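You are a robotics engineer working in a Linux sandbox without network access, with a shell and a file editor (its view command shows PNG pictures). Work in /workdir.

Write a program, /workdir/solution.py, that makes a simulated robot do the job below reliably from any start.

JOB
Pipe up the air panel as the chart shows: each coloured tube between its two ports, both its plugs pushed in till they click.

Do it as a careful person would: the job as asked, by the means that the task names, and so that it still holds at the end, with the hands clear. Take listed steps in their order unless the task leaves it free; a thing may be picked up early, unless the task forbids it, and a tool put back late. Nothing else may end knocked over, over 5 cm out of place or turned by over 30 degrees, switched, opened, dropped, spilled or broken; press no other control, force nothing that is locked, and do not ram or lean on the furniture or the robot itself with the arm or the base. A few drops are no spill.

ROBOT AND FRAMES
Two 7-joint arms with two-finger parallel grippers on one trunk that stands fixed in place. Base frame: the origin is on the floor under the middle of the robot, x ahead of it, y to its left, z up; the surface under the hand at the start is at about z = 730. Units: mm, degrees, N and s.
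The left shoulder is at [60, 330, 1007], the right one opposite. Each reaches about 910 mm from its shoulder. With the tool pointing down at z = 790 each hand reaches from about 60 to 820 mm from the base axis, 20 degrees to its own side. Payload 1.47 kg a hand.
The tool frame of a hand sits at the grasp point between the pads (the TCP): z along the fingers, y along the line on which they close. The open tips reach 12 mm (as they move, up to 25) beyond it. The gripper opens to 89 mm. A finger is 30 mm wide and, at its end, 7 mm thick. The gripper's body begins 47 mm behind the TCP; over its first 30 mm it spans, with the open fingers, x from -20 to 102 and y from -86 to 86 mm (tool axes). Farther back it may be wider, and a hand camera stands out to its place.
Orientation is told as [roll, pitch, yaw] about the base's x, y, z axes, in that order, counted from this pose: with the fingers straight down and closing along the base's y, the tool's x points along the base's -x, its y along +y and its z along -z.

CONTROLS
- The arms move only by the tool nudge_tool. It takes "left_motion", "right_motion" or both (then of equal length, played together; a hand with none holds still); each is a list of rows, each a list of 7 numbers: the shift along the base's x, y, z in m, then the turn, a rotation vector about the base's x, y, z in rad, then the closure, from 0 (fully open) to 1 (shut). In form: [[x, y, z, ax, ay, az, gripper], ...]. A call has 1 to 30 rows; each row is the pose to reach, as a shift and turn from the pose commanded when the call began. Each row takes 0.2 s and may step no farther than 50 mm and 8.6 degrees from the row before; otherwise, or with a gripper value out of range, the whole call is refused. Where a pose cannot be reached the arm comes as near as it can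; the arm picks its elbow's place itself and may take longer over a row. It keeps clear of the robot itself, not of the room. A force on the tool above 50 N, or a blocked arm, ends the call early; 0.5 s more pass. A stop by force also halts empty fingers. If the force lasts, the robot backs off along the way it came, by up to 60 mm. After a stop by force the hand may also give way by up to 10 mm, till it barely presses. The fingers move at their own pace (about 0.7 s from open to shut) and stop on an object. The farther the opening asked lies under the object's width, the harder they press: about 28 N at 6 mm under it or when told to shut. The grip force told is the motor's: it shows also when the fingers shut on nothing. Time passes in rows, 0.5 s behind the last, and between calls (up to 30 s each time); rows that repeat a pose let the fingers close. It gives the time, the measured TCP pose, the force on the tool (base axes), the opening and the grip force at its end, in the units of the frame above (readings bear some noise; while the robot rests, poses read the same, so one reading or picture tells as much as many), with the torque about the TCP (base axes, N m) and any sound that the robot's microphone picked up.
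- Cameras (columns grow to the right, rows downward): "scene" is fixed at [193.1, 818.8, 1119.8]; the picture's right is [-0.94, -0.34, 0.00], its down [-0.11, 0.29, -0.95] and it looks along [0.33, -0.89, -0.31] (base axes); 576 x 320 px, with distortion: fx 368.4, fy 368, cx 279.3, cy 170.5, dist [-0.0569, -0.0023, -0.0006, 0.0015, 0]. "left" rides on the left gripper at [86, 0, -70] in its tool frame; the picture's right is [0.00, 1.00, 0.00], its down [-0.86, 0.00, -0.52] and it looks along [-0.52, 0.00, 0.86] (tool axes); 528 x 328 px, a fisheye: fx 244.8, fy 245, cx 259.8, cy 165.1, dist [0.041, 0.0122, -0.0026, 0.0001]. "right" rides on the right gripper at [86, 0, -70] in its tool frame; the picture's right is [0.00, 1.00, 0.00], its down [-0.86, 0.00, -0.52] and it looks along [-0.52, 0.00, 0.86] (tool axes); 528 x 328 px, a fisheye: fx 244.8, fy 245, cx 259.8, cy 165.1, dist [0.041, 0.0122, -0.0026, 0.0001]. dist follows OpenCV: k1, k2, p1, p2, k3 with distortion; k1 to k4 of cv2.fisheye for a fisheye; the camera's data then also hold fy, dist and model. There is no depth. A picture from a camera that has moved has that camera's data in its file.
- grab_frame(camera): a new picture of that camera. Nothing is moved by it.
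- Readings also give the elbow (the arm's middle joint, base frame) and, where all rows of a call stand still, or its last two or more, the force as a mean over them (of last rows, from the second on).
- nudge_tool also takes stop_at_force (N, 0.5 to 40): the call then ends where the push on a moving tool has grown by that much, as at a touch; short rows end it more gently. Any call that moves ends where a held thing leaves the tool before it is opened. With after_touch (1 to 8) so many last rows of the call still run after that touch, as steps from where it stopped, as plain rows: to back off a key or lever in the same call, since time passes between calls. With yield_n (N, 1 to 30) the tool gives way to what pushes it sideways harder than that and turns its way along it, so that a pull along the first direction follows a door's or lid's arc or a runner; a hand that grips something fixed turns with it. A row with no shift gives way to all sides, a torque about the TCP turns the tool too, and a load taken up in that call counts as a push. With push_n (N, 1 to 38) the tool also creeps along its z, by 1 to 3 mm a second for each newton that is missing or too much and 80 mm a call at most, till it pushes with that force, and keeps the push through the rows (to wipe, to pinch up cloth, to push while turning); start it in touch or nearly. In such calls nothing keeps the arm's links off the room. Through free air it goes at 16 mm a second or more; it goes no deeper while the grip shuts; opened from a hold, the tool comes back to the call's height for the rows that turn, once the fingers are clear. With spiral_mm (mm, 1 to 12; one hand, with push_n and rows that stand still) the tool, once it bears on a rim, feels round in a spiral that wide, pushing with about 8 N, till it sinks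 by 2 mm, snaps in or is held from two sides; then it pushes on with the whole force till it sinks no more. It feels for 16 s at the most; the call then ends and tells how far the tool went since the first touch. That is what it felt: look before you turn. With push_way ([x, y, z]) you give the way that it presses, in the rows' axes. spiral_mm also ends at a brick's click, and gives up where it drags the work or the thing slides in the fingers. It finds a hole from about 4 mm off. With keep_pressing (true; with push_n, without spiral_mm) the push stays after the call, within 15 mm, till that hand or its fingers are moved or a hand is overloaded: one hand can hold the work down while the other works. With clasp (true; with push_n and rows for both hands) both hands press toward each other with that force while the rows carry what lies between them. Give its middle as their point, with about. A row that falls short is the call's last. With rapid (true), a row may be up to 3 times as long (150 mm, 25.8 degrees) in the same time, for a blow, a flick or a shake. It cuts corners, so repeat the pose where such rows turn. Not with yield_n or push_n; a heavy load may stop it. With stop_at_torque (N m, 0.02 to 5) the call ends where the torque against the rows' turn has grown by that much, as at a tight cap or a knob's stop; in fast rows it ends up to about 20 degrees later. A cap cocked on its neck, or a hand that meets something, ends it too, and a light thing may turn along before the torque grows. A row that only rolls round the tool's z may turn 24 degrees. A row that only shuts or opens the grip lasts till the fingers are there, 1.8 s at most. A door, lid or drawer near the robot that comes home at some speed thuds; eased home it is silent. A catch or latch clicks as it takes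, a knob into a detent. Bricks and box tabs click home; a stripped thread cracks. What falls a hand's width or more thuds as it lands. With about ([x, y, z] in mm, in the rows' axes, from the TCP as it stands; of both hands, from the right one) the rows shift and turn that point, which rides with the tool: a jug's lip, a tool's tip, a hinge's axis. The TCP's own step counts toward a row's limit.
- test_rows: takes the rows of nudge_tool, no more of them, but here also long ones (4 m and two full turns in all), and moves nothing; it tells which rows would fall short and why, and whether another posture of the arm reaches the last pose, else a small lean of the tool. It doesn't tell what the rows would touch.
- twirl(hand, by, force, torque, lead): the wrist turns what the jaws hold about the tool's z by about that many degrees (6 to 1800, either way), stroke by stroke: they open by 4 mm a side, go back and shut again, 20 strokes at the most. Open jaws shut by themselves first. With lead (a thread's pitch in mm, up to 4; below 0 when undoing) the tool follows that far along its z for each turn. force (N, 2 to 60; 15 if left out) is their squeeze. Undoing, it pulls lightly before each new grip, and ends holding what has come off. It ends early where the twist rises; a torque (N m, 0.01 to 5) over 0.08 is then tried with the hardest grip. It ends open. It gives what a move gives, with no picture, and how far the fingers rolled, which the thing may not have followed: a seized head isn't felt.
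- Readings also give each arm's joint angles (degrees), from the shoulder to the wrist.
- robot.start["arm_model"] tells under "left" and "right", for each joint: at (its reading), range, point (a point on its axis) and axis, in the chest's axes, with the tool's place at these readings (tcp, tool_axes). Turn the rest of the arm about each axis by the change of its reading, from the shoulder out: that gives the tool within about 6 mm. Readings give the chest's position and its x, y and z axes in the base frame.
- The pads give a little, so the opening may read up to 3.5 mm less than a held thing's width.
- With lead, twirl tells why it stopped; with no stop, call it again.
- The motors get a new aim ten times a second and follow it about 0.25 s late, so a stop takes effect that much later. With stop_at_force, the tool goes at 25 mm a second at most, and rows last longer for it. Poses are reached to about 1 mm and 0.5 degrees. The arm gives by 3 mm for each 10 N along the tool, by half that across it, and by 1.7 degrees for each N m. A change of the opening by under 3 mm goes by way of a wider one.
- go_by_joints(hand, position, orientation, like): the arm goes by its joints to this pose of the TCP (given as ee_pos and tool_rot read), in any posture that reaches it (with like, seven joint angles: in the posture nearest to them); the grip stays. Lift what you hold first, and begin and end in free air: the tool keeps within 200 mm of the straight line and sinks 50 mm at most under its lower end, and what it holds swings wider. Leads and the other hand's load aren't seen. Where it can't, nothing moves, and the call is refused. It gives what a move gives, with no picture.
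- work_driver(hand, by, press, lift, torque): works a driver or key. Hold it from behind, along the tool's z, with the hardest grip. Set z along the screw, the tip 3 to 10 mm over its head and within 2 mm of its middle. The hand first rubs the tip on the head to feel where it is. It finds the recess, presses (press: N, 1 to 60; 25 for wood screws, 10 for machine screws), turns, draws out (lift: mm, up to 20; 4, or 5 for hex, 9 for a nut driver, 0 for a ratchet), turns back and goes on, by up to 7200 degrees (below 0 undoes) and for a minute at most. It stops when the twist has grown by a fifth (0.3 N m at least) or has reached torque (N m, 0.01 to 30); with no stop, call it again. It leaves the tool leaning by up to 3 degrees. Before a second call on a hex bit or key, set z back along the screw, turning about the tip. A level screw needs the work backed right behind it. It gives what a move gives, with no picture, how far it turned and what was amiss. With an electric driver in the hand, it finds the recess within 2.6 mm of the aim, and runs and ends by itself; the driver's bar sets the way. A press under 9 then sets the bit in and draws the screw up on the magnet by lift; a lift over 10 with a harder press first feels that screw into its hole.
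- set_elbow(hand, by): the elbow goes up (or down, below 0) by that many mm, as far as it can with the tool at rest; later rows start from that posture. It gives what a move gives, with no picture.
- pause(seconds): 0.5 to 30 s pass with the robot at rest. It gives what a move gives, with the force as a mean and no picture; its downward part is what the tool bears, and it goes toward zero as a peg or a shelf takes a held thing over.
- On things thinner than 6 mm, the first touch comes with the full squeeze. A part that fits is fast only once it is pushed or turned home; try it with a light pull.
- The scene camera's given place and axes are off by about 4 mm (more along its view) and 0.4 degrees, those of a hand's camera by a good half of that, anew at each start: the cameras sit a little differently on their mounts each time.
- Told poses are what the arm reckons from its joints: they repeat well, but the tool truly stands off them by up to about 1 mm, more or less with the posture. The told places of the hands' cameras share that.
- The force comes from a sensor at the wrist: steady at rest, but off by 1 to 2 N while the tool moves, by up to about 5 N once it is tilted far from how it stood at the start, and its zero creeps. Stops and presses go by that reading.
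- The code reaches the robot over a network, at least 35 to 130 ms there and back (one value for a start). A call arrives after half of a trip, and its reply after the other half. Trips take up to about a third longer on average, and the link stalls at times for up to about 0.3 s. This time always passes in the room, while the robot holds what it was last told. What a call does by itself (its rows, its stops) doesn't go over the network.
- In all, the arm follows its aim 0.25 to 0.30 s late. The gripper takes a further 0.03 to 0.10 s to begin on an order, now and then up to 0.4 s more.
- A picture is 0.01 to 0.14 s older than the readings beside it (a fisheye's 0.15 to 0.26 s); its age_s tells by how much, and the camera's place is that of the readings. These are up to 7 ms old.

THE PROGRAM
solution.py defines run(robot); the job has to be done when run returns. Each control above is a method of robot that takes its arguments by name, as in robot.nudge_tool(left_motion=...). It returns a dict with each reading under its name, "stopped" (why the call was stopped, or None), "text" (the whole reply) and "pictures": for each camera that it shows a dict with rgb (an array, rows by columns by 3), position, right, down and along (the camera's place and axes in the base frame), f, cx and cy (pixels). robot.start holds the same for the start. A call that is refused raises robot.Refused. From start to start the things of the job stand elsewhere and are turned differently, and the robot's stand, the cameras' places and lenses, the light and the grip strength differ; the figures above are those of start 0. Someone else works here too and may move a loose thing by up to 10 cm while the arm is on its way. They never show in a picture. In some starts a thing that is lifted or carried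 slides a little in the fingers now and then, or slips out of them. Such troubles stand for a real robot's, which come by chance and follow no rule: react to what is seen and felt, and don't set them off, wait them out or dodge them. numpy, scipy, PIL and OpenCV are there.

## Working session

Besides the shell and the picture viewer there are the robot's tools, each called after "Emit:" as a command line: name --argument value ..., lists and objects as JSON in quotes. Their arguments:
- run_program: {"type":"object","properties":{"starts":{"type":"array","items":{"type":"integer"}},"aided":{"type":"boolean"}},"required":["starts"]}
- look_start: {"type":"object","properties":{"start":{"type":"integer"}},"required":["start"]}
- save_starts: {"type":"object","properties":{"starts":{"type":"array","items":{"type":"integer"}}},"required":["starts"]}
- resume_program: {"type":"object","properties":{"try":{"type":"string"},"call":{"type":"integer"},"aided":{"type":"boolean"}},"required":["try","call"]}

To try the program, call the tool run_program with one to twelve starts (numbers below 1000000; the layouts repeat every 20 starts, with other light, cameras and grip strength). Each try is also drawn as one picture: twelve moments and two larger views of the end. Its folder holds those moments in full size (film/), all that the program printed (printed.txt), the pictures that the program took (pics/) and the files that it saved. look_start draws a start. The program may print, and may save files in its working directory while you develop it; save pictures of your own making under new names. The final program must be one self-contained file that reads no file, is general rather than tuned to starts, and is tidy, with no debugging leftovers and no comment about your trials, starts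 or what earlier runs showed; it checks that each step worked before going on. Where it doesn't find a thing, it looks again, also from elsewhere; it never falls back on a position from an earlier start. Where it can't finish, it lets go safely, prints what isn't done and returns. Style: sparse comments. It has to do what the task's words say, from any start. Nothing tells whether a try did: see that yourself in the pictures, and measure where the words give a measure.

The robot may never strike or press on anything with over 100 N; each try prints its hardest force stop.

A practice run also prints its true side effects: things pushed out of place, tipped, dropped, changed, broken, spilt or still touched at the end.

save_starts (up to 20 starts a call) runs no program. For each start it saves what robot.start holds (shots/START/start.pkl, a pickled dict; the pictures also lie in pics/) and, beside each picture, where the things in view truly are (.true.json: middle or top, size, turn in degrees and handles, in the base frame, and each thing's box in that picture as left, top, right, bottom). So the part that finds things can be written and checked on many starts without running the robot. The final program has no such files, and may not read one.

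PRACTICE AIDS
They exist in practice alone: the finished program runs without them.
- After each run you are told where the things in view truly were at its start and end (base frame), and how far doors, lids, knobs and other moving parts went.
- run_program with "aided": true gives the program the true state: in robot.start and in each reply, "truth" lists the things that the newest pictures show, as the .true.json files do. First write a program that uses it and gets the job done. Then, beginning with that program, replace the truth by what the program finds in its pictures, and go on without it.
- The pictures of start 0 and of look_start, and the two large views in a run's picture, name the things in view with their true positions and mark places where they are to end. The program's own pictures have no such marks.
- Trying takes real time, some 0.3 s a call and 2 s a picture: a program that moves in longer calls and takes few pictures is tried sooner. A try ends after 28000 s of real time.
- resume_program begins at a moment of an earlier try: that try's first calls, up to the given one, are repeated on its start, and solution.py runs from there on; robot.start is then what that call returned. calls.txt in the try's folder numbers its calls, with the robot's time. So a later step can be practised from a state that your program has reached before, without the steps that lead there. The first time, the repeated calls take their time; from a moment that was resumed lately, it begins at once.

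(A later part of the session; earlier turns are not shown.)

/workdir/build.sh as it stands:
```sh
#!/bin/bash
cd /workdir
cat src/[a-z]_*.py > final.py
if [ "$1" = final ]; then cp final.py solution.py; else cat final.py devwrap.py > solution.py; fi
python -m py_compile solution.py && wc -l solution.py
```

```bash
cd /workdir && cat src/e_rig.py src/f_plan.py
```

```text
# ---------------------------------------------------------------- the robot

@dataclass
class Pose:
    """Of a TCP; the yaw counts whole turns, and a pitch below 0 leans the fingers forward."""
    pos: np.ndarray
    yaw: float = 0.0
    pitch: float = 0.0

    @property
    def rot(self):
        return turn(self.yaw, self.pitch)

    def shifted(self, by):
        return Pose(self.pos + by, self.yaw, self.pitch)

    def toward(self, other, share):
        return Pose(self.pos + share * (other.pos - self.pos), self.yaw + share * (other.yaw - self.yaw),
                    self.pitch + share * (other.pitch - self.pitch))


def closure(width):
    return float(np.clip(1 - width / 89.0, 0, 1))


def spare_reach(hand, pose):
    """Roughly how much farther the arm could stretch at a pose."""
    back = pose.rot.apply(UP)
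    wrist = pose.pos + 247 * back - SHOULDER[hand]
    return 636 - math.hypot(wrist @ back, np.linalg.norm(np.cross(wrist, back)) - 76)


class Rig:
    """The arms and their cameras."""

    def __init__(self, robot):
        self.robot, self.reply = robot, robot.start
        self.yaw = dict.fromkeys(HANDS, 0.0)
        self.grip = dict.fromkeys(HANDS, 0.0)
        self.mounts = {hand: (MOUNT, MOUNT_AXES) for hand in HANDS}
        self.clear, self.white = {}, {}
        self.heard = ""

    def pos(self, hand):
        return np.array(self.reply[hand + "_ee_pos"], float)

    def rot(self, hand):
        return Rotation.from_euler("xyz", self.reply[hand + "_tool_rot"], degrees=True)

    def pose(self, hand):
        _, pitch, yaw = self.reply[hand + "_tool_rot"]
        self.yaw[hand] += wrap(yaw - self.yaw[hand])
        return Pose(self.pos(hand), self.yaw[hand], pitch)

    def force(self, hand):
        return np.array(self.reply[hand + "_wrist_force"], float)

    def width(self, hand):
        return self.reply[hand + "_width"]

    def steps(self, hand, path, stride, swing):
        poses, last = [], self.pose(hand)
        for pose in path:
            angle = abs(pose.yaw - last.yaw) + abs(pose.pitch - last.pitch)
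            count = max(1, math.ceil(np.linalg.norm(pose.pos - last.pos) / stride), math.ceil(angle / swing))
            poses += [last.toward(pose, (k + 1) / count) for k in range(count)]
            last = pose
        return poses

    def rows(self, hand, poses):
        pos, back = self.pos(hand), self.rot(hand).inv()
        return [[*((p.pos - pos) / 1000).tolist(), *(p.rot * back).as_rotvec().tolist(), self.grip[hand]]
                for p in poses]

    def call(self, **arguments):
        self.reply = self.robot.nudge_tool(**arguments)
        self.heard += self.reply.get("heard") or ""
        for hand in HANDS:
            self.pose(hand)
        return not self.reply["stopped"]

    def move_both(self, paths, stride=40.0, **options):
        """Moves hands through poses; False if the move was stopped or a hand fell short."""
        for _ in range(6):
            poses = {hand: self.steps(hand, path, stride, 7.0) for hand, path in paths.items()}
            count = max(map(len, poses.values())) + 1
            poses = {hand: p + p[-1:] * (count - len(p)) for hand, p in poses.items()}
            rows = {hand + "_motion": self.rows(hand, p[:min(30, count)]) for hand, p in poses.items()}
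            if not self.call(**rows, **options):
                return False
            if not all(self.is_at(hand, p[min(30, count) - 1]) for hand, p in poses.items()):
                return False
            if count <= 30:
                return True
            paths = {hand: p[30:] for hand, p in poses.items()}
        return False

    def move(self, hand, *path, width=None, **options):
        if width is not None:
            self.grip[hand] = closure(width)
        return self.move_both({hand: path}, **options)

    def nudge(self, hand, by, count=1, hold=1, **options):
        """Shifts the commanded pose, which under a load is not the measured one."""
        rows = [[*(by * min((k + 1) / count, 1) / 1000).tolist(), 0.0, 0.0, 0.0, self.grip[hand]]
                for k in range(count + hold)]
        return self.call(**{hand + "_motion": rows}, **options)

    def set_grip(self, hand, width):
        self.grip[hand] = closure(width)
        return self.nudge(hand, np.zeros(3), hold=2)

    def is_at(self, hand, pose):
        turned = (pose.rot * self.rot(hand).inv()).magnitude()
        return np.linalg.norm(self.pos(hand) - pose.pos) < 6 and turned < math.radians(3)

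    def can_reach(self, hand, path):
        if any(spare_reach(hand, pose) < -10 for pose in path):
            return False
        rows = self.rows(hand, self.steps(hand, path, 400.0, 60.0))
        try:
            return "every row is in reach" in self.robot.test_rows(**{hand + "_motion": rows})["text"]
        except self.robot.Refused:
            return False

    def set_posture(self, hand, pose, like):
        """Goes to a pose with the joints as near to some angles as may be."""
        try:
            self.reply = self.robot.go_by_joints(hand=hand, position=pose.pos.tolist(),
                                                 orientation=[0.0, pose.pitch, pose.yaw], like=like)
            self.yaw[hand] = 0.0
        except self.robot.Refused:
            self.move(hand, pose)

    def snap(self, hand):
        return View(self.robot.grab_frame(camera=hand)["pictures"][hand], hand, self.pos(hand))

    def prepare(self, view):
        view.mount(*self.mounts[view.hand])
        if self.grip[view.hand] == 0:
            view.clear = self.clear[view.hand]
        view.develop(self.white[view.hand])
        return view

    def look(self, hand):
        return self.prepare(self.snap(hand))

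    def calibrate(self, views):
        """Learns each camera's place, blind parts and colour cast from pictures with open fingers."""
        for hand in HANDS:
            own = [v for v in views if v.hand == hand]
            self.mounts[hand], self.clear[hand] = (find_mount(own), MOUNT_AXES), find_clear(own)
            for view in own:
                view.clear = self.clear[hand]
            self.white[hand] = np.median([c for c in (v.table_colour() for v in own) if c is not None], 0)
        for view in views:
            self.prepare(view)


# ---------------------------------------------------------------- planning

GRIP_AT = -6.0  # where along a plug the fingers take it
GRIP_DEPTH = 20.0  # a held plug's axis lies so far beyond the TCP
FINGER_LENGTH = 25.0
NARROW = 22.0  # finger opening among the tubes
CARRY_HEIGHT = 68.0
STANDOFF = 24.0  # of a plug's tip from the face, where it is lined up
TRAVEL = TIP - SHOULDER_AT
LEAN = -45.0  # of the hand from which a tube hangs
HANG = 491.0  # from that hand down to the far plug's tip


@dataclass
class Move:
    """One grip: on a plug, or on its tube a lead behind it; a landing is where the far plug is laid first."""
    hand: str
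    plug: Plug
    grasp: Pose
    end: Pose
    port: int = None
    landing: Plug = None
    lead: float = 0.0


def footprint(points, pose):
    """How far points lie outside what the narrow fingers sweep on their way down to a pose."""
    q = (points - pose.pos) @ np.array([unit(pose.yaw), unit(pose.yaw + 90), UP]).T
    half = NARROW / 2 + np.interp(q[:, 2] + FINGER_LENGTH, [14, 18, 40, 55], [7, 13, 13, 30])
    return np.maximum(np.abs(q[:, 0]) - 15, np.abs(q[:, 1]) - half)


def cheapest(pairs, count, stride=1):
    return sorted(pairs, key=lambda pair: pair[0])[:count * stride:stride]


class Planner:
    """What is known of the work, and which move brings it on.

    The tubes lie woven through each other. So a tube is lifted by one plug till it hangs free and is laid
    down again on top of the rest; the held plug goes into its port, and the other one follows with the next
    move. A plug that the fingers cannot get at is first drawn into the open by its tube.
    """

    def __init__(self, panel, wiring):
        self.panel, self.wiring = panel, wiring
        self.seated, self.loose, self.tubes = set(), {}, {}
        self.setbacks = []

    # ---- poses and paths

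    def seat(self, colour, k):
        return Plug(colour, self.panel.port(k) - SHOULDER_AT * self.panel.inward, self.panel.yaw, score=1.0)

    def grasp_pose(self, plug, yaw):
        facing = math.cos(math.radians(yaw - plug.heading))
        pose = Pose(plug.at(GRIP_AT), yaw, -float(np.clip(plug.rise, -25, 25)) * facing)
        pose.pos = pose.pos + pose.rot.apply(GRIP_DEPTH * UP)
        lowest = pose.pos[2] + pose.rot.apply([[-15, 0, -FINGER_LENGTH], [15, 0, -FINGER_LENGTH]])[:, 2].min()
        return pose.shifted(max(self.panel.table + 1.2 - lowest, 0) * UP)

    def on_table(self, place, yaw, height=BODY_RADIUS + GRIP_DEPTH):
        return Pose(np.r_[place[:2], self.panel.table + height], yaw)

    def port_pose(self, k, gap):
        return Pose(self.panel.place(gap + TIP - GRIP_AT, PORT_OFFSETS[k], PORT_HEIGHT + GRIP_DEPTH), self.panel.yaw)

    def set_back(self, pose, gap):
        return pose.shifted(min(self.panel.gap(pose.pos) - gap, 0) * self.panel.inward)

    def carry_path(self, start, end):
        """Over the tubes from one pose to another, away from the panel."""
        height = self.panel.table + CARRY_HEIGHT + GRIP_DEPTH
        lifted = start.shifted(max(height - start.pos[2], 0) * UP)
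        over = end.shifted((height - end.pos[2]) * UP)
        return [lifted, *(self.set_back(lifted.toward(over, share), 90) for share in (0.2, 0.8)), over, end]

    def touch_pose(self, landing):
        return Pose(np.r_[landing.at(50)[:2], self.panel.table + HANG], landing.heading, LEAN)

    def route(self, move, start):
        """A move's path in three parts: drawing the tube out, laying it down, and closing in on the end."""
        if move.lead:
            return self.pinch_route(move, start)
        if move.landing is None:
            return self.carry_path(start, move.end), [], []
        touch = self.touch_pose(move.landing)
        lift = [start.shifted(70 * UP)]
        middle = self.set_back(start, 120).pos
        outward = (middle - SHOULDER[move.hand]) * [1, 1, 0]
        for height, lean in ((190, 0), (310, 0.3), (420, 0.65), (HANG + 35, 1)):
            pose = Pose(np.r_[middle[:2], self.panel.table + height], 0.5 * bearing(outward), lean * LEAN)
            while spare_reach(move.hand, pose) < 25:
                pose = pose.shifted(-0.03 * outward)
            lift.append(pose)
        drawn = Pose(touch.pos - 170 * (unit(touch.yaw) + UP), touch.yaw, LEAN / 3)
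        *laying, end = self.carry_path(drawn, move.end)
        return [*lift, touch.shifted(35 * UP)], [touch, *laying], [end]

    def pinch_route(self, move, start):
        height = move.lead + 60
        if self.anchor(move.plug.colour) is not None:
            height = min(height, max(330 - move.lead, 60))
        behind = unit(move.landing.heading)
        top = move.end.shifted(height * UP + max(height - 50, 20) * behind)
        glide = [top.shifted(-30 * UP), move.end.shifted(8 * UP)]
        return [self.set_back(start.shifted(height * UP), 70), top], glide, [move.end]

    def path(self, move):
        path = [move.grasp.shifted(70 * UP), move.grasp, *itertools.chain(*self.route(move, move.grasp))]
        return path if move.port is None else [*path, self.port_pose(move.port, -TRAVEL - 6)]

    def loop(self, colour):
        """Where a tube will run once both its plugs are in."""
        a, b = PORT_OFFSETS[list(self.wiring[colour])]
        bulge = 0.5 * math.sqrt(max(400 ** 2 - 1.2 * (a - b) ** 2, 0))
        return np.array([self.panel.place(36 + 4 * bulge * t * (1 - t), a + (b - a) * t * t * (3 - 2 * t))
                         for t in np.linspace(0, 1, 80)])

    # ---- what is in the way

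    def others(self, colour):
        return np.concatenate([np.zeros((1, 3))] + [t.points() for c, t in self.tubes.items() if c != colour])

    def room(self, plug, pose, lead=0.0):
        points = np.concatenate([self.others(plug.colour), self.tubes[plug.colour].points(plug, lead)])
        return footprint(points, pose).min()

    def is_open(self, hand, pose):
        """Whether a hand can stand at a pose: in reach, and clear of the panel."""
        if spare_reach(hand, pose) < 0 or not -75 < pose.yaw * SIDE[hand] < 215:
            return False
        fingers = pose.pos + pose.rot.apply([[x, y, -FINGER_LENGTH] for x in (-15, 15) for y in (-18, 18)])
        body = pose.pos + pose.rot.apply([[x, y, 50] for x in (20, -105) for y in (-55, 55)])
        return self.panel.gap(fingers).min() > 16 and self.panel.gap(body).min() > -8

    def troubles(self, colour, place):
        return sum(c == colour and np.linalg.norm((at - place)[:2]) < 25 for c, at in self.setbacks)

    # ---- choosing

    def anchor(self, colour):
        """The tail of a tube's plug that is already in."""
        return next((self.seat(colour, k).at(TAIL) for k in self.wiring[colour] if k in self.seated), None)

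    def ports_for(self, plug):
        """A plug's port and the tube's other one, such that the tube keeps its bend and gets no twist."""
        ports = self.wiring[plug.colour]
        if self.anchor(plug.colour) is not None:
            return ports if ports[1] in self.seated else ports[::-1]
        return ports[::self.tubes[plug.colour].side(plug)]

    def takers(self, k):
        return [hand for hand in HANDS if spare_reach(hand, self.port_pose(k, -TRAVEL - 6)) > 0]

    def sites(self, colour, k, anchor):
        """Places from which a plug can be taken to its port, each with a cost for how crowded it is."""
        things, takers = cKDTree(self.others(colour)[:, :2]), self.takers(k)
        side = 1 if k == self.wiring[colour][0] else -1
        sites = []
        for gap, offset, swing in itertools.product(range(90, 271, 20), range(-480, 481, 15), (0, 40, 80)):
            site = Plug(colour, self.panel.place(gap, offset, BODY_RADIUS), self.panel.yaw + side * swing)
            if site.centre[0] < 330 or self.panel.gap(site.at(-70)) > TABLE_DEPTH:
                continue
            if anchor is not None:
                apart = site.centre - anchor
                if apart @ self.panel.leftward * side < 80 + 1.5 * swing or np.linalg.norm(apart) > 330:
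                    continue
            pose = self.on_table(site.centre, site.heading)
            if not any(spare_reach(hand, pose) > 40 and site.heading * SIDE[hand] > -50 for hand in takers):
                continue
            room = things.query([site.at(s)[:2] for s in (-35, -10, 15)])[0].min()
            cost = 8 * max(50 - room, 0) + 0.2 * abs(offset - PORT_OFFSETS[k]) + 0.3 * swing + 0.1 * gap
            sites.append((cost, site))
        return cheapest(sites, len(sites))

    def plug_moves(self, plug, sites):
        """Moves by the plug itself: to its port, or to a place from where it gets there."""
        colour, anchor = plug.colour, self.anchor(plug.colour)
        k, other = self.ports_for(plug)
        side = 1 if k == self.wiring[colour][0] else -1
        heading = wrap(plug.heading)
        untwisted = self.tubes[colour].winding(plug) + 180 * side
        if abs(heading) > 110 and heading * untwisted < 0 and anchor is not None:
            heading -= math.copysign(360, heading)
        for hand, flip in itertools.product(HANDS, (0, 180, -180)):
            grasp = self.grasp_pose(plug, heading + flip)
            room = self.room(plug, grasp)
            if room < 1 or not self.is_open(hand, grasp):
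                continue
            cost = 350 * self.troubles(colour, grasp.pos) + 0.5 * abs(grasp.yaw) + 8 * max(10 - room, 0)
            cost += max(60 - spare_reach(hand, grasp), 0)
            if not flip and hand in self.takers(k):
                end = self.port_pose(k, STANDOFF)
                if anchor is not None:
                    yield cost, Move(hand, plug, grasp, end, k)
                    continue
                landings = ((extra, site) for extra, site in sites(colour, other, k)
                            if self.is_open(hand, self.touch_pose(site)))
                for extra, landing in itertools.islice(landings, 0, 12, 4):
                    yield cost + extra, Move(hand, plug, grasp, end, k, landing)
                continue
            relays = []
            for extra, site in sites(colour, k, None if anchor is None else other):
                end, far = self.on_table(site.centre, site.heading + flip), np.linalg.norm(site.centre - plug.centre)
                landing = None
                if anchor is None and far > 130:
                    landing = replace(site, centre=site.centre - 110 * side * self.panel.leftward)
                    if flip or site.heading != self.panel.yaw or not self.is_open(hand, self.touch_pose(landing)):
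                        continue
                if self.is_open(hand, end):
                    relays.append((cost + extra + 500, Move(hand, plug, grasp, end, None, landing)))
                if len(relays) == 12:
                    break
            yield from relays[::4]

    def pinch_moves(self, plug, sites):
        """Moves that draw a plug into the open by its tube."""
        colour, anchor = plug.colour, self.anchor(plug.colour)
        k, other = self.ports_for(plug)
        run = self.tubes[colour].run_from(plug)
        for hand, flip in itertools.product(HANDS, (0, 180)):
            pinches = []
            for i in range(9, 100, 4):
                lead, heading = STEP * i, bearing(run[i - 4] - run[i + 4]) + flip
                yaw = 70 * SIDE[hand] + wrap(heading - 70 * SIDE[hand])
                grasp = self.on_table(run[i], yaw, FINGER_LENGTH + 0.5)
                if run[i, 2] > self.panel.table + 16 or self.panel.gap(run[i]) > TABLE_DEPTH - 5:
                    continue
                room = self.room(plug, grasp, lead)
                if room > 2 and self.is_open(hand, grasp):
                    cost = 350 * self.troubles(colour, grasp.pos) + 0.5 * abs(yaw) + 10 * max(12 - room, 0)
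                    pinches.append((cost + abs(lead - 50), grasp, lead))
            for cost, grasp, lead in cheapest(pinches, 2, 2):
                draws = []
                for extra, site in sites(colour, k, None if anchor is None else other):
                    end = self.on_table(site.at(TAIL - lead), site.heading + flip * SIDE[hand], FINGER_LENGTH + 3)
                    far = np.linalg.norm(site.centre - plug.centre)
                    if far < 30 or self.panel.gap(end.pos) > TABLE_DEPTH or not self.is_open(hand, end):
                        continue
                    move = Move(hand, plug, grasp, end, None, site, lead)
                    top = self.pinch_route(move, grasp)[0][-1].pos - FINGER_LENGTH * UP
                    if anchor is None or max(np.linalg.norm([top, end.pos] - anchor, axis=1)) < 390 - lead:
                        draws.append((cost + extra + 0.3 * far + 700, move))
                    if len(draws) == 40:
                        break
                yield from cheapest(draws, 2, 5)

    def hindrance(self, colour):
        """How much a tube, once it is in, would lie in the way of those that are still to do."""
        if self.anchor(colour) is not None:
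            return -700
        loop, cost = cKDTree(self.loop(colour)[:, :2]), 0
        for other, plugs in self.loose.items():
            if other != colour and plugs:
                covered = [loop.query(plug.at(GRIP_AT)[:2])[0] < 38
                           or self.room(plug, self.grasp_pose(plug, plug.heading)) < 1 for plug in plugs]
                if loop.query(self.tubes[other].points()[:, :2])[0].min() < 25:
                    cost += 120 + 60 * sum(covered) + 300 * all(covered)
        return cost

    def moves(self):
        """Every move that might bring the work on, best first."""
        @functools.cache
        def sites(colour, k, anchored):
            return self.sites(colour, k, None if anchored is None else self.seat(colour, anchored).at(TAIL))

        rated = []
        for colour, tube in self.tubes.items():
            free = [end for end in tube.ends if end in self.loose[colour] or end.score == 0]
            base = self.hindrance(colour) if free else 0
            for plug in free:
                found = self.plug_moves(plug, sites) if plug.score else ()
                hold = 130 * tube.tangle(plug) ** 2
                rated += [(base + hold + cost, move) for cost, move in (*found, *self.pinch_moves(plug, sites))]
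        return [move for _, move in cheapest(rated, 60)]
```

```bash
cd /workdir && cat src/g_job.py src/z_run.py; cat devwrap.py
```

```text
# ---------------------------------------------------------------- the job

GUARD = 4.0  # a plug's latch holds about twice this pull
ELBOW_OUT = [-122, 62, 135, 146, -48, 85, -130]
MOST_MOVES = 45


class Job:
    def __init__(self, robot):
        self.rig = Rig(robot)
        self.panel = self.plan = self.survey = None

    # ---- looking

    def park(self):
        """Takes both hands out of the way, and undoes the drift of their elbows."""
        poses = {hand: Pose(np.array([370.0, 380.0 * SIDE[hand], 980.0]), 15 * SIDE[hand], -10) for hand in HANDS}
        self.rig.grip = dict.fromkeys(HANDS, 0.0)
        self.rig.move_both({hand: [pose] for hand, pose in poses.items()})
        for hand, pose in poses.items():
            if np.abs(np.array(self.rig.reply[hand + "_joint angles"]) - ELBOW_OUT).max() > 20:
                self.rig.set_posture(hand, pose, ELBOW_OUT)

    def look_round(self, shift=0.0):
        """Four pictures of the table before the panel."""
        outer = {h: Pose(self.panel.place(150 + shift, 320 * SIDE[h] + shift, 270), 0, 20) for h in HANDS}
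        inner = {h: Pose(self.panel.place(230 - shift, 120 * SIDE[h] + shift, 240), 0, -10) for h in HANDS}
        views = []
        self.rig.grip = dict.fromkeys(HANDS, 0.0)
        for left, right in ((outer, inner), (inner, outer)):
            self.rig.move_both({"left": [left["left"]], "right": [right["right"]]})
            views += [self.rig.look(hand) for hand in HANDS]
        return views

    def locate_panel(self):
        rig = self.rig
        self.park()
        views = [View(rig.robot.start["pictures"][h], h, rig.robot.start[h + "_ee_pos"]) for h in HANDS]
        views += [rig.snap(hand) for hand in HANDS]
        for x, y, pitch in ((400, 50, -35), (330, -50, -25), (420, 150, -20)):
            rig.move_both({h: [Pose(np.array([x, y + 200.0 * SIDE[h], 900.0]), 0, pitch)] for h in HANDS})
            views += [rig.snap(hand) for hand in HANDS]
            rig.calibrate(views)
            found = adjust(find_panel(views), views, rig.mounts)
            if found:
                self.panel = found[0]
                views += self.look_round()
                rig.calibrate(views)
                self.panel, rig.mounts = adjust(self.panel, views, rig.mounts) or found
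                return True
        return False

    def read_wiring(self):
        for hand, gap, offset, height in (("left", 70, 60, 235), ("right", 70, -40, 235), ("left", 30, 160, 260),
                                          ("right", 140, -120, 220), ("left", 140, 0, 260)):
            self.park()
            self.rig.move(hand, Pose(self.panel.place(gap, offset, height), 0, -48))
            wiring = read_chart(self.rig.look(hand), self.panel)
            if wiring:
                return wiring
        return None

    def take_stock(self, shift):
        """Finds every loose plug and the run of each tube, from more places if a plug is missing."""
        plan, views, corner = self.plan, [], self.panel.origin[:2]
        for more in (0.0, 30.0, -30.0):
            views += self.look_round(shift + more)
            self.survey = Survey(views, self.panel, corner + [-400, -640], corner + [10, 620])
            plan.tubes, missing = {}, 0
            for colour, ports in plan.wiring.items():
                ends = [plan.seat(colour, k) for k in ports if k in plan.seated]
                plan.loose[colour] = self.survey.plugs(colour, 2 - len(ends), [end.centre for end in ends])
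                ends += plan.loose[colour]
                missing += 2 - len(ends)
                if ends:
                    plan.tubes[colour] = self.survey.tube(ends)
            if not missing:
                break
        unfinished = [tube for colour, tube in plan.tubes.items() if not plan.seated.issuperset(plan.wiring[colour])]
        for a, b in itertools.combinations(unfinished, 2):
            find_crossings(views, a, b)
        self.park()

    def looks_seated(self, colour, k):
        seat = self.plan.seat(colour, k)
        seen = fit_plug(self.survey.views, colour, seat.centre, self.panel.table, [seat.heading])
        return seen is not None and seen.score > 0.3 and np.linalg.norm(seen.centre - seat.centre) < 4

    def look_closely(self, hand, plug, yaw):
        """The plug's pose from near by, or None if it is no longer there."""
        hover = self.plan.grasp_pose(plug, yaw).shifted(75 * UP)
        aside = self.plan.set_back(hover.shifted(15 * UP + 45 * unit(yaw) + 60 * unit(yaw + 90 * SIDE[hand])), 30)
        aside.pitch = 12
        views = []
        for path in ([aside.shifted(50 * UP), aside], [hover]):
            self.rig.move(hand, *path, width=89)
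            views.append(self.rig.look(hand))
        seen = fit_plug(views, plug.colour, plug.centre, self.panel.table, [plug.heading, plug.heading + 180])
        if seen is None or seen.score < 0.5 or np.linalg.norm(seen.centre - plug.centre) > 12:
            return None
        return seen if abs(wrap(seen.heading - plug.heading)) < 25 else None

    def sight(self, hand, held, k):
        """From one picture: the held plug's pose in the hand, the port's place, and the camera's in the hand."""
        rig = self.rig
        view = rig.look(hand)
        rot, tcp = rig.rot(hand), rig.pos(hand)
        port = self.panel.port(k)
        ring = find_ring(view, self.panel, port, 5.0)
        if ring is not None:
            ray = (ring - view.pos) / np.linalg.norm(ring - view.pos)
            port = view.pos + ray * ((port - view.pos) @ ray)
        view.pos, view.axes = rot.inv().apply(view.pos - tcp), rot.inv().apply(view.axes)
        return fit_held(view, held), port, view.pos

    # ---- handling

    def close_on(self, hand, grasp, least, most):
        """Comes down with narrow fingers and shuts them; gives whether they hold a thing of some width."""
        rig = self.rig
        rig.move(hand, grasp.shifted(62 * UP), width=NARROW)
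        if not rig.is_at(hand, grasp.shifted(62 * UP)):
            return False
        rig.move(hand, grasp, stop_at_force=GUARD)
        if np.linalg.norm(rig.pos(hand) - grasp.pos) > 3.5:
            return False
        rig.set_grip(hand, 0)
        return least < rig.width(hand) < most

    def pick(self, move):
        """Takes a plug; gives its pose in the hand's own upright axes, or None."""
        rig, hand, plug = self.rig, move.hand, move.plug
        seen = self.look_closely(hand, plug, move.grasp.yaw)
        if seen is None:
            return None
        grasp = self.plan.grasp_pose(seen, move.grasp.yaw + wrap(seen.heading - plug.heading))
        if not self.close_on(hand, grasp, 11, 14.5):
            return None
        back = rig.rot(hand).inv()
        centre, axis = back.apply(seen.centre - rig.pos(hand)), back.apply(seen.axis)
        return Plug(plug.colour, centre * [1, 0, 1], 0, math.degrees(math.asin(axis[2])))

    def pinch(self, move):
        self.rig.move(move.hand, move.grasp.shifted(140 * UP))
        return self.close_on(move.hand, move.grasp, 1.5, 5.5)

    def carry(self, move):
        """Takes what is held to the move's end; False if it snags or slips out, or the arm falls short."""
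        rig, hand = self.rig, move.hand
        least = 0.6 * rig.width(hand)
        drawing, laying, closing = self.plan.route(move, rig.pose(hand))
        for pose in drawing:
            rig.move(hand, pose, stop_at_force=GUARD)
            if not rig.is_at(hand, pose) or rig.width(hand) < least:
                return False
        if laying:
            rig.move(hand, *laying, stride=20)
            if rig.width(hand) > least:
                rig.move(hand, *closing, stop_at_force=GUARD)
        return rig.is_at(hand, move.end) and rig.width(hand) > least

    def lay_down(self, hand):
        """Puts whatever is held on the table."""
        here = self.rig.pose(hand)
        if self.rig.width(hand) > 1.5:
            back = self.plan.set_back(here, 75)
            self.rig.move(hand, back, self.plan.on_table(back.pos, here.yaw, 30), stop_at_force=GUARD + 2)

    def withdraw(self, hand):
        """Lets go and rises clear of the tubes and the panel."""
        rig = self.rig
        rig.set_grip(hand, NARROW + 2)
        here = rig.pose(hand)
        risen = here.shifted(max(self.panel.table + 150 - here.pos[2], 0) * UP)
        rig.move(hand, risen, stride=20)
        rig.move(hand, Pose(self.plan.set_back(risen, 120).pos + 60 * UP), width=89)

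    def push_home(self, hand, tip, port, feel):
        """Pushes a plug in from just before its port; gives whether it clicked, and how deep it went."""
        rig, inward = self.rig, self.panel.inward
        rig.heard = ""
        if feel:
            rig.nudge(hand, 4 * inward)
            rig.nudge(hand, np.zeros(3), push_n=18, push_way=inward.tolist(), spiral_mm=6)
        else:
            rig.nudge(hand, (5 + TRAVEL + 9) * inward, count=13, stop_at_force=15)
        depth = (rig.pos(hand) + rig.rot(hand).apply(tip) - port) @ inward
        if depth > 6 and "snap" not in rig.heard:
            rig.nudge(hand, 16 * inward, count=10, stop_at_force=22)
        return "snap" in rig.heard, depth

    def insert(self, hand, held, k):
        rig, inward = self.rig, self.panel.inward
        held, port, eye = self.sight(hand, held, k)
        if held is None:
            return False
        tip = held.at(TIP)
        pitch = float(np.clip(held.rise - np.clip(held.rise, -2.5, 2.5), -15, 6))
        for attempt in range(3):
            aim = Pose(port - 5 * inward, self.panel.yaw, pitch)
            aim.pos = aim.pos - aim.rot.apply(tip)
            rig.move(hand, aim, stride=10)
            rig.move(hand, aim)
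            clicked, depth = self.push_home(hand, tip, port, attempt == 2)
            if clicked:
                return True
            rig.nudge(hand, -(max(depth, 0) + 8) * inward, count=4)
            if depth < 6:
                tip = eye + (tip - eye) * (1 - depth / (tip - eye)[0])
        return False

    def carry_out(self, move):
        held = self.pinch(move) if move.lead else self.pick(move)
        done = bool(held) and self.carry(move) and (move.port is None or self.insert(move.hand, held, move.port))
        if held and not done:
            self.lay_down(move.hand)
        self.withdraw(move.hand)
        return done

    def press_again(self, k):
        """Feels for the plug in a port and pushes it home; False if there is none."""
        rig, grasp = self.rig, self.plan.port_pose(k, -TRAVEL - 2).shifted(-8 * self.panel.inward)
        hand = max(HANDS, key=lambda h: spare_reach(h, grasp))
        rig.move(hand, self.plan.set_back(grasp, 60).shifted(120 * UP))
        there = self.close_on(hand, grasp, 11, 14.5)
        if there:
            rig.nudge(hand, 20 * self.panel.inward, count=12, stop_at_force=18)
        self.withdraw(hand)
        self.park()
        return there

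    def next_move(self):
        return next((m for m in self.plan.moves() if self.rig.can_reach(m.hand, self.plan.path(m))), None)

    def work(self):
        if not self.locate_panel():
            print("Not done: the panel's ports were not found.")
            return
        wiring = self.read_wiring()
        if not wiring:
            print("Not done: the chart could not be read.")
            return
        plan = self.plan = Planner(self.panel, wiring)
        colours = {k: colour for colour, ports in wiring.items() for k in ports}
        idle = 0
        for _ in range(MOST_MOVES):
            self.take_stock(shift=(0, 15, -15)[idle])
            if plan.seated == set(colours):
                plan.seated = {k for k in colours if self.looks_seated(colours[k], k) or self.press_again(k)}
                if plan.seated == set(colours):
                    break
                continue
            move = self.next_move()
            if move is None:
                idle += 1
                if idle == 3:
                    break
                continue
            idle = 0
            done = self.carry_out(move)
            if done and move.port is not None:
                plan.seated.add(move.port)
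            else:
                plan.setbacks.append((move.plug.colour, move.grasp.pos))
        for k in sorted(set(colours) - plan.seated):
            print(f"Not done: the {colours[k]} tube is not in port {PORT_NAMES[k]}.")


def run(robot):
    Job(robot).work()


# ================= development wrapper (not part of the final program)
import pickle as _pk, time as _time, traceback as _tb
np.set_printoptions(precision=1, suppress=True, linewidth=200)
_LOG = open('log.txt', 'w'); _REC = []; _N = {'sv': 0, 'call': 0}; _T = {}
def _L(*a): print(*a, file=_LOG, flush=True)
class _Proxy:
    def __init__(self, r): self._r = r; self.start = r.start; self.Refused = r.Refused
    def __getattr__(self, name):
        def f(**kw):
            _N['call'] += 1
            try: s = getattr(self._r, name)(**kw)
            except self._r.Refused as e:
                _L('    REFUSED', name, str(e)[:300]); _REC.append((name, 'refused')); raise
            if 'truth' in s and name == 'grab_frame': _T['truth'] = s['truth']
            _REC.append((name, {k: ({c: {a: b for a, b in p.items() if a != 'rgb'} for c, p in v.items()} if k == 'pictures' else v) for k, v in s.items()}))
            if name == 'test_rows':
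                if 'every row' not in s['text']: _L('      test', list(kw)[0][:5], s['text'][:230].replace('\n', ' | '))
            elif name != 'grab_frame':
                hs = [h for h in HANDS if h + '_motion' in kw or kw.get('hand') == h]
                if len(hs) == 1 or s['stopped']:
                    h = hs[0]
                    _L('    #%d t=%.0f' % (_N['call'], s['time']), h[0], s[h + '_ee_pos'], s[h + '_tool_rot'], 'F', s[h + '_wrist_force'], 'w', s[h + '_width'], 'j', [int(s[h + '_joint angles'][i]) for i in (0, 2, 6)], s.get('heard') or '', (s['stopped'] or '')[:70], 'SHORT' if 'out of reach' in s['text'] else '')
                elif s.get('heard'): _L('    heard', s['heard'])
            return s
        return f
_BGR = {'red': (0, 0, 255), 'blue': (255, 0, 0), 'green': (0, 160, 0), 'yellow': (0, 200, 230), 'black': (0, 0, 0)}
def _top(job, z=1.5):
    sv, P = job.survey, job.plan
    im = np.full((*sv.line.shape[1:], 3), 255, np.float32)
    for k, c in enumerate(COLOURS):
        a = ramp(sv.line[k], .15, .7)[..., None]; im = im * (1 - a) + a * np.array(_BGR[c])
    im = cv2.resize(im.astype(np.uint8), None, fx=z, fy=z, interpolation=cv2.INTER_LINEAR)
    px = lambda p: (int((p[1] - sv.low[1]) / sv.CELL * z + z / 2), int((p[0] - sv.low[0]) / sv.CELL * z + z / 2))
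    for t in P.tubes.values():
        for p in t.run[::4]: cv2.circle(im, px(p), 1, (255, 0, 255) if p[2] < sv.panel.table + 12 else (255, 255, 0), -1)
    for ps in P.loose.values():
        for p in ps: cv2.arrowedLine(im, px(p.at(-24)), px(p.at(40)), (255, 0, 255), 1, tipLength=.15)
    for c, ks in P.wiring.items():
        for k in ks: cv2.circle(im, px(sv.panel.port(k) + 3 * sv.panel.inward), 3, _BGR[c] if k in P.seated else (180, 180, 180), -1)
    return im[::-1, ::-1].copy()
def _fmt(x):
    if isinstance(x, Plug): return '<%s %s h%.0f r%.0f s%.2f>' % (x.colour, x.centre, x.heading, x.rise, x.score)
    if isinstance(x, Pose): return '(%s y%.0f p%.0f)' % (x.pos, x.yaw, x.pitch)
    if isinstance(x, Move): return '%s %s y%.0f lead %.0f port %s at %s to %s%s' % (x.hand, x.plug.colour, x.grasp.yaw, x.lead, x.port, x.grasp.pos[:2].round(), x.end.pos[:2].round(), ' land %s h%.0f' % (x.landing.centre[:2].round(), x.landing.heading) if x.landing else '')
    if isinstance(x, (tuple, list)): return ' '.join(_fmt(y) for y in x)
    if isinstance(x, View): return ''
    if isinstance(x, float): return '%.1f' % x
    return getattr(x, '__name__', None) or str(x)
def _true(p):
    ts = [t for t in _T.get('truth', []) if t['name'] == p.colour + ' plug']
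    if not ts: return ''
    t = min(ts, key=lambda t: np.linalg.norm(np.array(t['centre']) - p.centre))
    return 'true %s h%.0f tilt%s' % (t['centre'], t['yaw'] + 90, t.get('tilt'))
def _hook(name):
    old = getattr(Job, name)
    def new(self, *a, **kw):
        if name == 'next_move' and (_N['sv'] > _CAP or _N.get('fail', 0) > _FAILS): raise SystemError('dev cap')
        r = old(self, *a, **kw)
        if name == 'take_stock':
            _N['sv'] += 1; _T['top'] = _top(self); cv2.imwrite('top%02d.png' % _N['sv'], _T['top'])
            _L('SURVEY', _N['sv'], 'call', _N['call'], 'views', len(self.survey.views), 'seated', sorted(map(int, self.plan.seated)))
            _L('  tangle', {c: [t.tangle(e) for e in t.ends] for c, t in self.plan.tubes.items() if t.crossings})
            for ps in self.plan.loose.values():
                for p in ps:
                    if p.score < .55 or abs(p.rise) > 3 or p.centre[2] > 740: _L('  odd', _fmt(p), _true(p))
        elif name == 'next_move':
            _L('PLAN', _fmt(r))
            im = _T['top']
            px = lambda P: (im.shape[1] - int((P[1] - self.survey.low[1]) / 2 * 1.5), im.shape[0] - int((P[0] - self.survey.low[0]) / 2 * 1.5))
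            if r:
                cv2.circle(im, px(r.grasp.pos), 13, (0, 0, 255), 2); cv2.circle(im, px(r.end.pos), 6, (255, 0, 0), 2)
                if r.landing: cv2.arrowedLine(im, px(r.landing.at(-24)), px(r.landing.at(30)), (0, 140, 255), 2)
            cv2.putText(im, '%d %s' % (_N['sv'], r and '%s %s yaw %.0f lead %.0f port %s' % (r.hand, r.plug.colour, r.grasp.yaw, r.lead, r.port)), (4, im.shape[0] - 6), 0, .55, (0, 0, 160), 1); cv2.imwrite('top%02d.png' % _N['sv'], im)
        elif name == 'looks_seated':
            if not r: _L('  looks_seated False', a)
        else:
            _L('  ' + name, '->', _fmt(r), _true(r) if name == 'look_closely' and isinstance(r, Plug) else '')
            if name == 'carry_out' and not r: _N['fail'] = _N.get('fail', 0) + 1
        return r
    new.__name__ = name
    setattr(Job, name, new)
_CAP, _FAILS = 20, 4
for _n in ('take_stock', 'next_move', 'look_closely', 'pick', 'pinch', 'carry', 'sight', 'insert', 'carry_out', 'press_again', 'looks_seated', 'locate_panel', 'read_wiring'):
    if hasattr(Job, _n): _hook(_n)
_run = run
def run(robot):
    t0 = _time.time()
    try: _run(_Proxy(robot))
    except SystemError: _L('DEV CAP')
    except Exception: _L(_tb.format_exc()); raise
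    finally:
        _pk.dump(_REC, open('rec.pkl', 'wb')); _L('END real %.0f s' % (_time.time() - t0))
```

```bash
cd /workdir && ./build.sh && cat brief.sh && ls runs | tail -12
```

```text
1400 solution.py
#!/bin/bash
# per run: one line per move
for d in runs/$1*; do echo "== $d $(grep -E '^END|DEV CAP' $d/log.txt | tr '\n' ' ') moves $(grep -c '^PLAN' $d/log.txt) pinches $(grep '^PLAN' $d/log.txt | grep -vc 'lead 0 ') $(grep SURVEY $d/log.txt | tail -1 | sed 's/.*seated//')"
awk '/^SURVEY/{n=$2} /^PLAN/{p=$0; shown=0} /False|-> None|PLAN None|SHORT|REFUSED|Error|Traceback|odd|thud|slip|left the/{ if ($0 !~ /^      test/ && $0 !~ /carry_out/) { if(!shown && $0 !~ /odd/){print n, p; shown=1} print "   " n " " $0} }' $d/log.txt | cut -c1-${2:-150}; done
012_start0
012_start13
012_start17
012_start2
013_start0
013_start1
013_start13
013_start17
013_start19
013_start2
013_start5
013_start8
```

Emit:
run_program --starts '[20,23,24,26,27,29,30]'

```text
start 20: the program ran to its end; ended at 703 s after 339 calls; force stops 0; side effects: none; picture: runs/014_start20/film.png
truly, at the start (base frame, mm): blue air tube middle [421.0, 26.0, 735.0]; blue plug middle [547.0, 61.0, 736.0], turned -92.0 degrees; blue plug middle [551.0, -22.0, 737.0], turned -92.0 degrees; red air tube middle [456.0, -377.0, 733.0]; red plug middle [556.0, -286.0, 736.0], turned -67.0 degrees; red plug middle [591.0, -369.0, 736.0], turned -67.0 degrees; yellow air tube middle [310.0, 295.0, 730.0]; yellow plug middle [430.0, 355.0, 736.0], turned -82.0 degrees; yellow plug middle [442.0, 268.0, 736.0], turned -82.0 degrees; green air tube middle [458.0, 32.0, 734.0]; green plug middle [561.0, 123.0, 736.0], turned -67.0 degrees; green plug middle [591.0, 37.0, 736.0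], turned -68.0 degrees; black air tube middle [421.0, -185.0, 733.0]; black plug middle [501.0, -77.0, 736.0], turned -56.0 degrees; black plug middle [552.0, -152.0, 736.0], turned -56.0 degrees
truly, at the end (base frame, mm): blue air tube middle [519.0, 185.0, 755.0]; blue plug middle [624.0, 330.0, 775.0], turned -89.0 degrees; blue plug middle [624.0, 45.0, 775.0], turned -90.0 degrees; red air tube middle [518.0, 105.0, 754.0]; red plug middle [624.0, 245.0, 775.0], turned -89.0 degrees; red plug middle [624.0, -40.0, 775.0], turned -91.0 degrees; yellow air tube middle [513.0, 99.0, 753.0]; yellow plug middle [624.0, 140.0, 775.0], turned -90.0 degrees; yellow plug middle [624.0, 0.0, 775.0], turned -90.0 degrees; green air tube middle [512.0, -205.0, 753.0]; green plug middle [624.0, -320.0, 775.0], turned 90.0 degrees; green plug middle [624.0, -80.0, 775.0], turned 90.0 degrees; black air tube middle [500.0, -163.0, 751.0]; black plug middle [624.0, -120.0, 775.0], turned -90.0 degrees; black plug middle [624.0, -190.0, 775.0], turned -90.0 degrees

start 23: the program ran to its end; ended at 822 s after 384 calls; force stops 0; side effects: none; picture: runs/014_start23/film.png
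truly, at the start (base frame, mm): blue air tube middle [330.0, -32.0, 734.0]; blue plug middle [456.0, 9.0, 736.0], turned -86.0 degrees; blue plug middle [460.0, -79.0, 736.0], turned -96.0 degrees; red air tube middle [286.0, -315.0, 732.0]; red plug middle [393.0, -233.0, 736.0], turned -72.0 degrees; red plug middle [421.0, -318.0, 736.0], turned -72.0 degrees; yellow air tube middle [363.0, 329.0, 733.0]; yellow plug middle [498.0, 337.0, 736.0], turned -106.0 degrees; yellow plug middle [474.0, 251.0, 736.0], turned -106.0 degrees; green air tube middle [270.0, 51.0, 733.0]; green plug middle [370.0, 157.0, 736.0], turned -52.0 degrees; green plug middle [391.0, 69.0, 736.0], turned -59.0 degrees; black air tube middle [397.0, -61.0, 733.0]; black plug middle [535.0, -72.0, 736.0], turned -112.0 degrees; black plug middle [492.0, -153.0, 736.0], turned -111.0 degrees
truly, at the end (base frame, mm): blue air tube middle [468.0, 191.0, 759.0]; blue plug middle [574.0, 45.0, 775.0], turned 90.0 degrees; blue plug middle [574.0, 330.0, 775.0], turned 90.0 degrees; red air tube middle [468.0, 102.0, 756.0]; red plug middle [574.0, 245.0, 775.0], turned -90.0 degrees; red plug middle [574.0, -40.0, 775.0], turned -90.0 degrees; yellow air tube middle [451.0, 74.0, 750.0]; yellow plug middle [573.0, 140.0, 775.0], turned -90.0 degrees; yellow plug middle [573.0, 0.0, 775.0], turned -90.0 degrees; green air tube middle [460.0, -201.0, 755.0]; green plug middle [574.0, -80.0, 775.0], turned -90.0 degrees; green plug middle [574.0, -320.0, 775.0], turned -91.0 degrees; black air tube middle [450.0, -159.0, 751.0]; black plug middle [574.0, -120.0, 775.0], turned -90.0 degrees; black plug middle [574.0, -190.0, 775.0], turned -90.0 degrees

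start 24: the program ran to its end; ended at 802 s after 395 calls; force stops 0; side effects: none; picture: runs/014_start24/film.png
truly, at the start (base frame, mm): blue air tube middle [334.0, 28.0, 734.0]; blue plug middle [467.0, 47.0, 736.0], turned -102.0 degrees; blue plug middle [450.0, -42.0, 736.0], turned -102.0 degrees; red air tube middle [370.0, -247.0, 733.0]; red plug middle [503.0, -226.0, 736.0], turned -101.0 degrees; red plug middle [486.0, -315.0, 736.0], turned -101.0 degrees; yellow air tube middle [376.0, 401.0, 733.0]; yellow plug middle [510.0, 381.0, 736.0], turned -118.0 degrees; yellow plug middle [467.0, 302.0, 736.0], turned -118.0 degrees; green air tube middle [371.0, 225.0, 733.0]; green plug middle [505.0, 210.0, 736.0], turned -116.0 degrees; green plug middle [466.0, 129.0, 736.0], turned -116.0 degrees; black air tube middle [410.0, -38.0, 733.0]; black plug middle [542.0, -13.0, 736.0], turned -99.0 degrees; black plug middle [529.0, -102.0, 736.0], turned -99.0 degrees; tube chart middle [845.0, 49.0, 863.0], turned -78.0 degrees
truly, at the end (base frame, mm): blue air tube middle [470.0, 240.0, 757.0]; blue plug middle [574.0, 95.0, 775.0], turned 90.0 degrees; blue plug middle [574.0, 380.0, 775.0], turned 90.0 degrees; red air tube middle [468.0, 152.0, 756.0]; red plug middle [574.0, 295.0, 775.0], turned -90.0 degrees; red plug middle [574.0, 10.0, 775.0], turned -90.0 degrees; yellow air tube middle [452.0, 123.0, 750.0]; yellow plug middle [574.0, 190.0, 775.0], turned -90.0 degrees; yellow plug middle [574.0, 50.0, 775.0], turned -90.0 degrees; green air tube middle [460.0, -152.0, 755.0]; green plug middle [574.0, -30.0, 775.0], turned -90.0 degrees; green plug middle [574.0, -270.0, 775.0], turned -90.0 degrees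; black air tube middle [450.0, -102.0, 751.0]; black plug middle [574.0, -70.0, 775.0], turned -90.0 degrees; black plug middle [574.0, -140.0, 775.0], turned -90.0 degrees

start 26: the program ran to its end; ended at 685 s after 325 calls; force stops 0; side effects: none; picture: runs/014_start26/film.png
truly, at the start (base frame, mm): blue air tube middle [397.0, 16.0, 733.0]; blue plug middle [532.0, 21.0, 736.0], turned -104.0 degrees; blue plug middle [505.0, -65.0, 736.0], turned -107.0 degrees; red air tube middle [342.0, -253.0, 732.0]; red plug middle [477.0, -253.0, 736.0], turned -109.0 degrees; red plug middle [448.0, -338.0, 736.0], turned -109.0 degrees; yellow air tube middle [340.0, 317.0, 732.0]; yellow plug middle [462.0, 376.0, 736.0], turned -83.0 degrees; yellow plug middle [472.0, 288.0, 736.0], turned -83.0 degrees; green air tube middle [384.0, 99.0, 735.0]; green plug middle [489.0, 195.0, 736.0], turned -61.0 degrees; green plug middle [507.0, 114.0, 736.0], turned -58.0 degrees; black air tube middle [444.0, -151.0, 733.0]; black plug middle [574.0, -113.0, 736.0], turned -93.0 degrees; black plug middle [569.0, -203.0, 736.0], turned -93.0 degrees
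truly, at the end (base frame, mm): blue air tube middle [519.0, 186.0, 753.0]; blue plug middle [624.0, 330.0, 775.0], turned -90.0 degrees; blue plug middle [624.0, 45.0, 775.0], turned -90.0 degrees; red air tube middle [518.0, 102.0, 756.0]; red plug middle [624.0, 245.0, 775.0], turned -90.0 degrees; red plug middle [624.0, -40.0, 775.0], turned -90.0 degrees; yellow air tube middle [503.0, 83.0, 749.0]; yellow plug middle [624.0, 140.0, 775.0], turned -90.0 degrees; yellow plug middle [624.0, 0.0, 775.0], turned -90.0 degrees; green air tube middle [510.0, -201.0, 756.0]; green plug middle [624.0, -80.0, 775.0], turned -90.0 degrees; green plug middle [624.0, -320.0, 775.0], turned -90.0 degrees; black air tube middle [500.0, -162.0, 751.0]; black plug middle [624.0, -120.0, 775.0], turned -90.0 degrees; black plug middle [624.0, -190.0, 775.0], turned -90.0 degrees

start 27: the program ran to its end; ended at 702 s after 329 calls; force stops 0; side effects: none; picture: runs/014_start27/film.png
truly, at the start (base frame, mm): blue air tube middle [311.0, 104.0, 734.0]; blue plug middle [439.0, 105.0, 736.0], turned -114.0 degrees; blue plug middle [421.0, 13.0, 736.0], turned -114.0 degrees; red air tube middle [338.0, -167.0, 734.0]; red plug middle [468.0, -202.0, 736.0], turned -125.0 degrees; red plug middle [418.0, -276.0, 736.0], turned -125.0 degrees; yellow air tube middle [259.0, 299.0, 734.0]; yellow plug middle [354.0, 406.0, 736.0], turned -56.0 degrees; yellow plug middle [385.0, 320.0, 736.0], turned -60.0 degrees; green air tube middle [291.0, 205.0, 735.0]; green plug middle [419.0, 249.0, 736.0], turned -91.0 degrees; green plug middle [418.0, 165.0, 736.0], turned -86.0 degrees; black air tube middle [276.0, -59.0, 733.0]; black plug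 middle [410.0, -42.0, 736.0], turned -102.0 degrees; black plug middle [390.0, -130.0, 736.0], turned -97.0 degrees; tube chart middle [792.0, 81.0, 863.0], turned -100.0 degrees
truly, at the end (base frame, mm): blue air tube middle [419.0, 236.0, 754.0]; blue plug middle [524.0, 380.0, 775.0], turned -90.0 degrees; blue plug middle [524.0, 95.0, 775.0], turned -90.0 degrees; red air tube middle [420.0, 158.0, 752.0]; red plug middle [524.0, 295.0, 775.0], turned -90.0 degrees; red plug middle [524.0, 10.0, 775.0], turned -90.0 degrees; yellow air tube middle [401.0, 118.0, 751.0]; yellow plug middle [524.0, 190.0, 775.0], turned -90.0 degrees; yellow plug middle [524.0, 50.0, 775.0], turned -90.0 degrees; green air tube middle [411.0, -148.0, 753.0]; green plug middle [524.0, -30.0, 775.0], turned -90.0 degrees; green plug middle [524.0, -270.0, 775.0], turned -90.0 degrees; black air tube middle [402.0, -105.0, 749.0]; black plug middle [524.0, -70.0, 775.0], turned -90.0 degrees; black plug middle [524.0, -140.0, 775.0], turned -90.0 degrees

start 29: the program ran to its end; ended at 731 s after 352 calls; force stops 0; side effects: none; picture: runs/014_start29/film.png
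truly, at the start (base frame, mm): blue air tube middle [388.0, -21.0, 733.0]; blue plug middle [476.0, 81.0, 736.0], turned -60.0 degrees; blue plug middle [521.0, 3.0, 736.0], turned -60.0 degrees; red air tube middle [288.0, -262.0, 732.0]; red plug middle [412.0, -208.0, 736.0], turned -86.0 degrees; red plug middle [418.0, -298.0, 736.0], turned -86.0 degrees; yellow air tube middle [356.0, 333.0, 734.0]; yellow plug middle [478.0, 376.0, 736.0], turned -91.0 degrees; yellow plug middle [489.0, 289.0, 736.0], turned -92.0 degrees; green air tube middle [323.0, 276.0, 734.0]; green plug middle [449.0, 249.0, 737.0], turned -126.0 degrees; green plug middle [409.0, 162.0, 736.0], turned -123.0 degrees; black air tube middle [399.0, -131.0, 733.0]; black plug middle [507.0, -51.0, 736.0], turned -73.0 degrees; black plug middle [534.0, -137.0, 736.0], turned -73.0 degrees
truly, at the end (base frame, mm): blue air tube middle [469.0, 237.0, 753.0]; blue plug middle [574.0, 380.0, 775.0], turned -90.0 degrees; blue plug middle [574.0, 95.0, 775.0], turned -90.0 degrees; red air tube middle [468.0, 152.0, 756.0]; red plug middle [574.0, 295.0, 775.0], turned -90.0 degrees; red plug middle [574.0, 10.0, 775.0], turned -90.0 degrees; yellow air tube middle [453.0, 109.0, 750.0]; yellow plug middle [574.0, 190.0, 775.0], turned -90.0 degrees; yellow plug middle [574.0, 50.0, 775.0], turned -90.0 degrees; green air tube middle [460.0, -151.0, 755.0]; green plug middle [574.0, -270.0, 775.0], turned 90.0 degrees; green plug middle [572.0, -30.0, 775.0], turned 90.0 degrees; black air tube middle [449.0, -108.0, 750.0]; black plug middle [573.0, -70.0, 775.0], turned -90.0 degrees; black plug middle [573.0, -140.0, 775.0], turned -90.0 degrees

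start 30: the program ran to its end; ended at 739 s after 343 calls; force stops 0; side effects: none; picture: runs/014_start30/film.png
truly, at the start (base frame, mm): blue air tube middle [334.0, 22.0, 733.0]; blue plug middle [448.0, 91.0, 736.0], turned -83.0 degrees; blue plug middle [469.0, 3.0, 736.0], turned -79.0 degrees; red air tube middle [265.0, -154.0, 733.0]; red plug middle [385.0, -91.0, 736.0], turned -81.0 degrees; red plug middle [398.0, -180.0, 736.0], turned -81.0 degrees; yellow air tube middle [351.0, 560.0, 733.0]; yellow plug middle [485.0, 544.0, 736.0], turned -116.0 degrees; yellow plug middle [445.0, 463.0, 736.0], turned -116.0 degrees; green air tube middle [341.0, 362.0, 733.0]; green plug middle [476.0, 364.0, 736.0], turned -108.0 degrees; green plug middle [447.0, 279.0, 736.0], turned -108.0 degrees; black air tube middle [262.0, 6.0, 733.0]; black plug middle [389.0, 52.0, 736.0], turned -90.0 degrees; black plug middle [389.0, -38.0, 736.0], turned -90.0 degrees; tube chart middle [784.0, 161.0, 863.0], turned -97.0 degrees
truly, at the end (base frame, mm): blue air tube middle [419.0, 335.0, 752.0]; blue plug middle [524.0, 480.0, 775.0], turned -90.0 degrees; blue plug middle [524.0, 195.0, 775.0], turned -90.0 degrees; red air tube middle [418.0, 252.0, 756.0]; red plug middle [524.0, 395.0, 775.0], turned -90.0 degrees; red plug middle [524.0, 110.0, 775.0], turned -90.0 degrees; yellow air tube middle [402.0, 216.0, 750.0]; yellow plug middle [524.0, 290.0, 775.0], turned -90.0 degrees; yellow plug middle [524.0, 150.0, 775.0], turned -90.0 degrees; green air tube middle [410.0, -56.0, 756.0]; green plug middle [523.0, -170.0, 775.0], turned 90.0 degrees; green plug middle [524.0, 70.0, 775.0], turned 90.0 degrees; black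 air tube middle [400.0, 2.0, 752.0]; black plug middle [524.0, 30.0, 775.0], turned -90.0 degrees; black plug middle [524.0, -40.0, 775.0], turned -90.0 degrees
```

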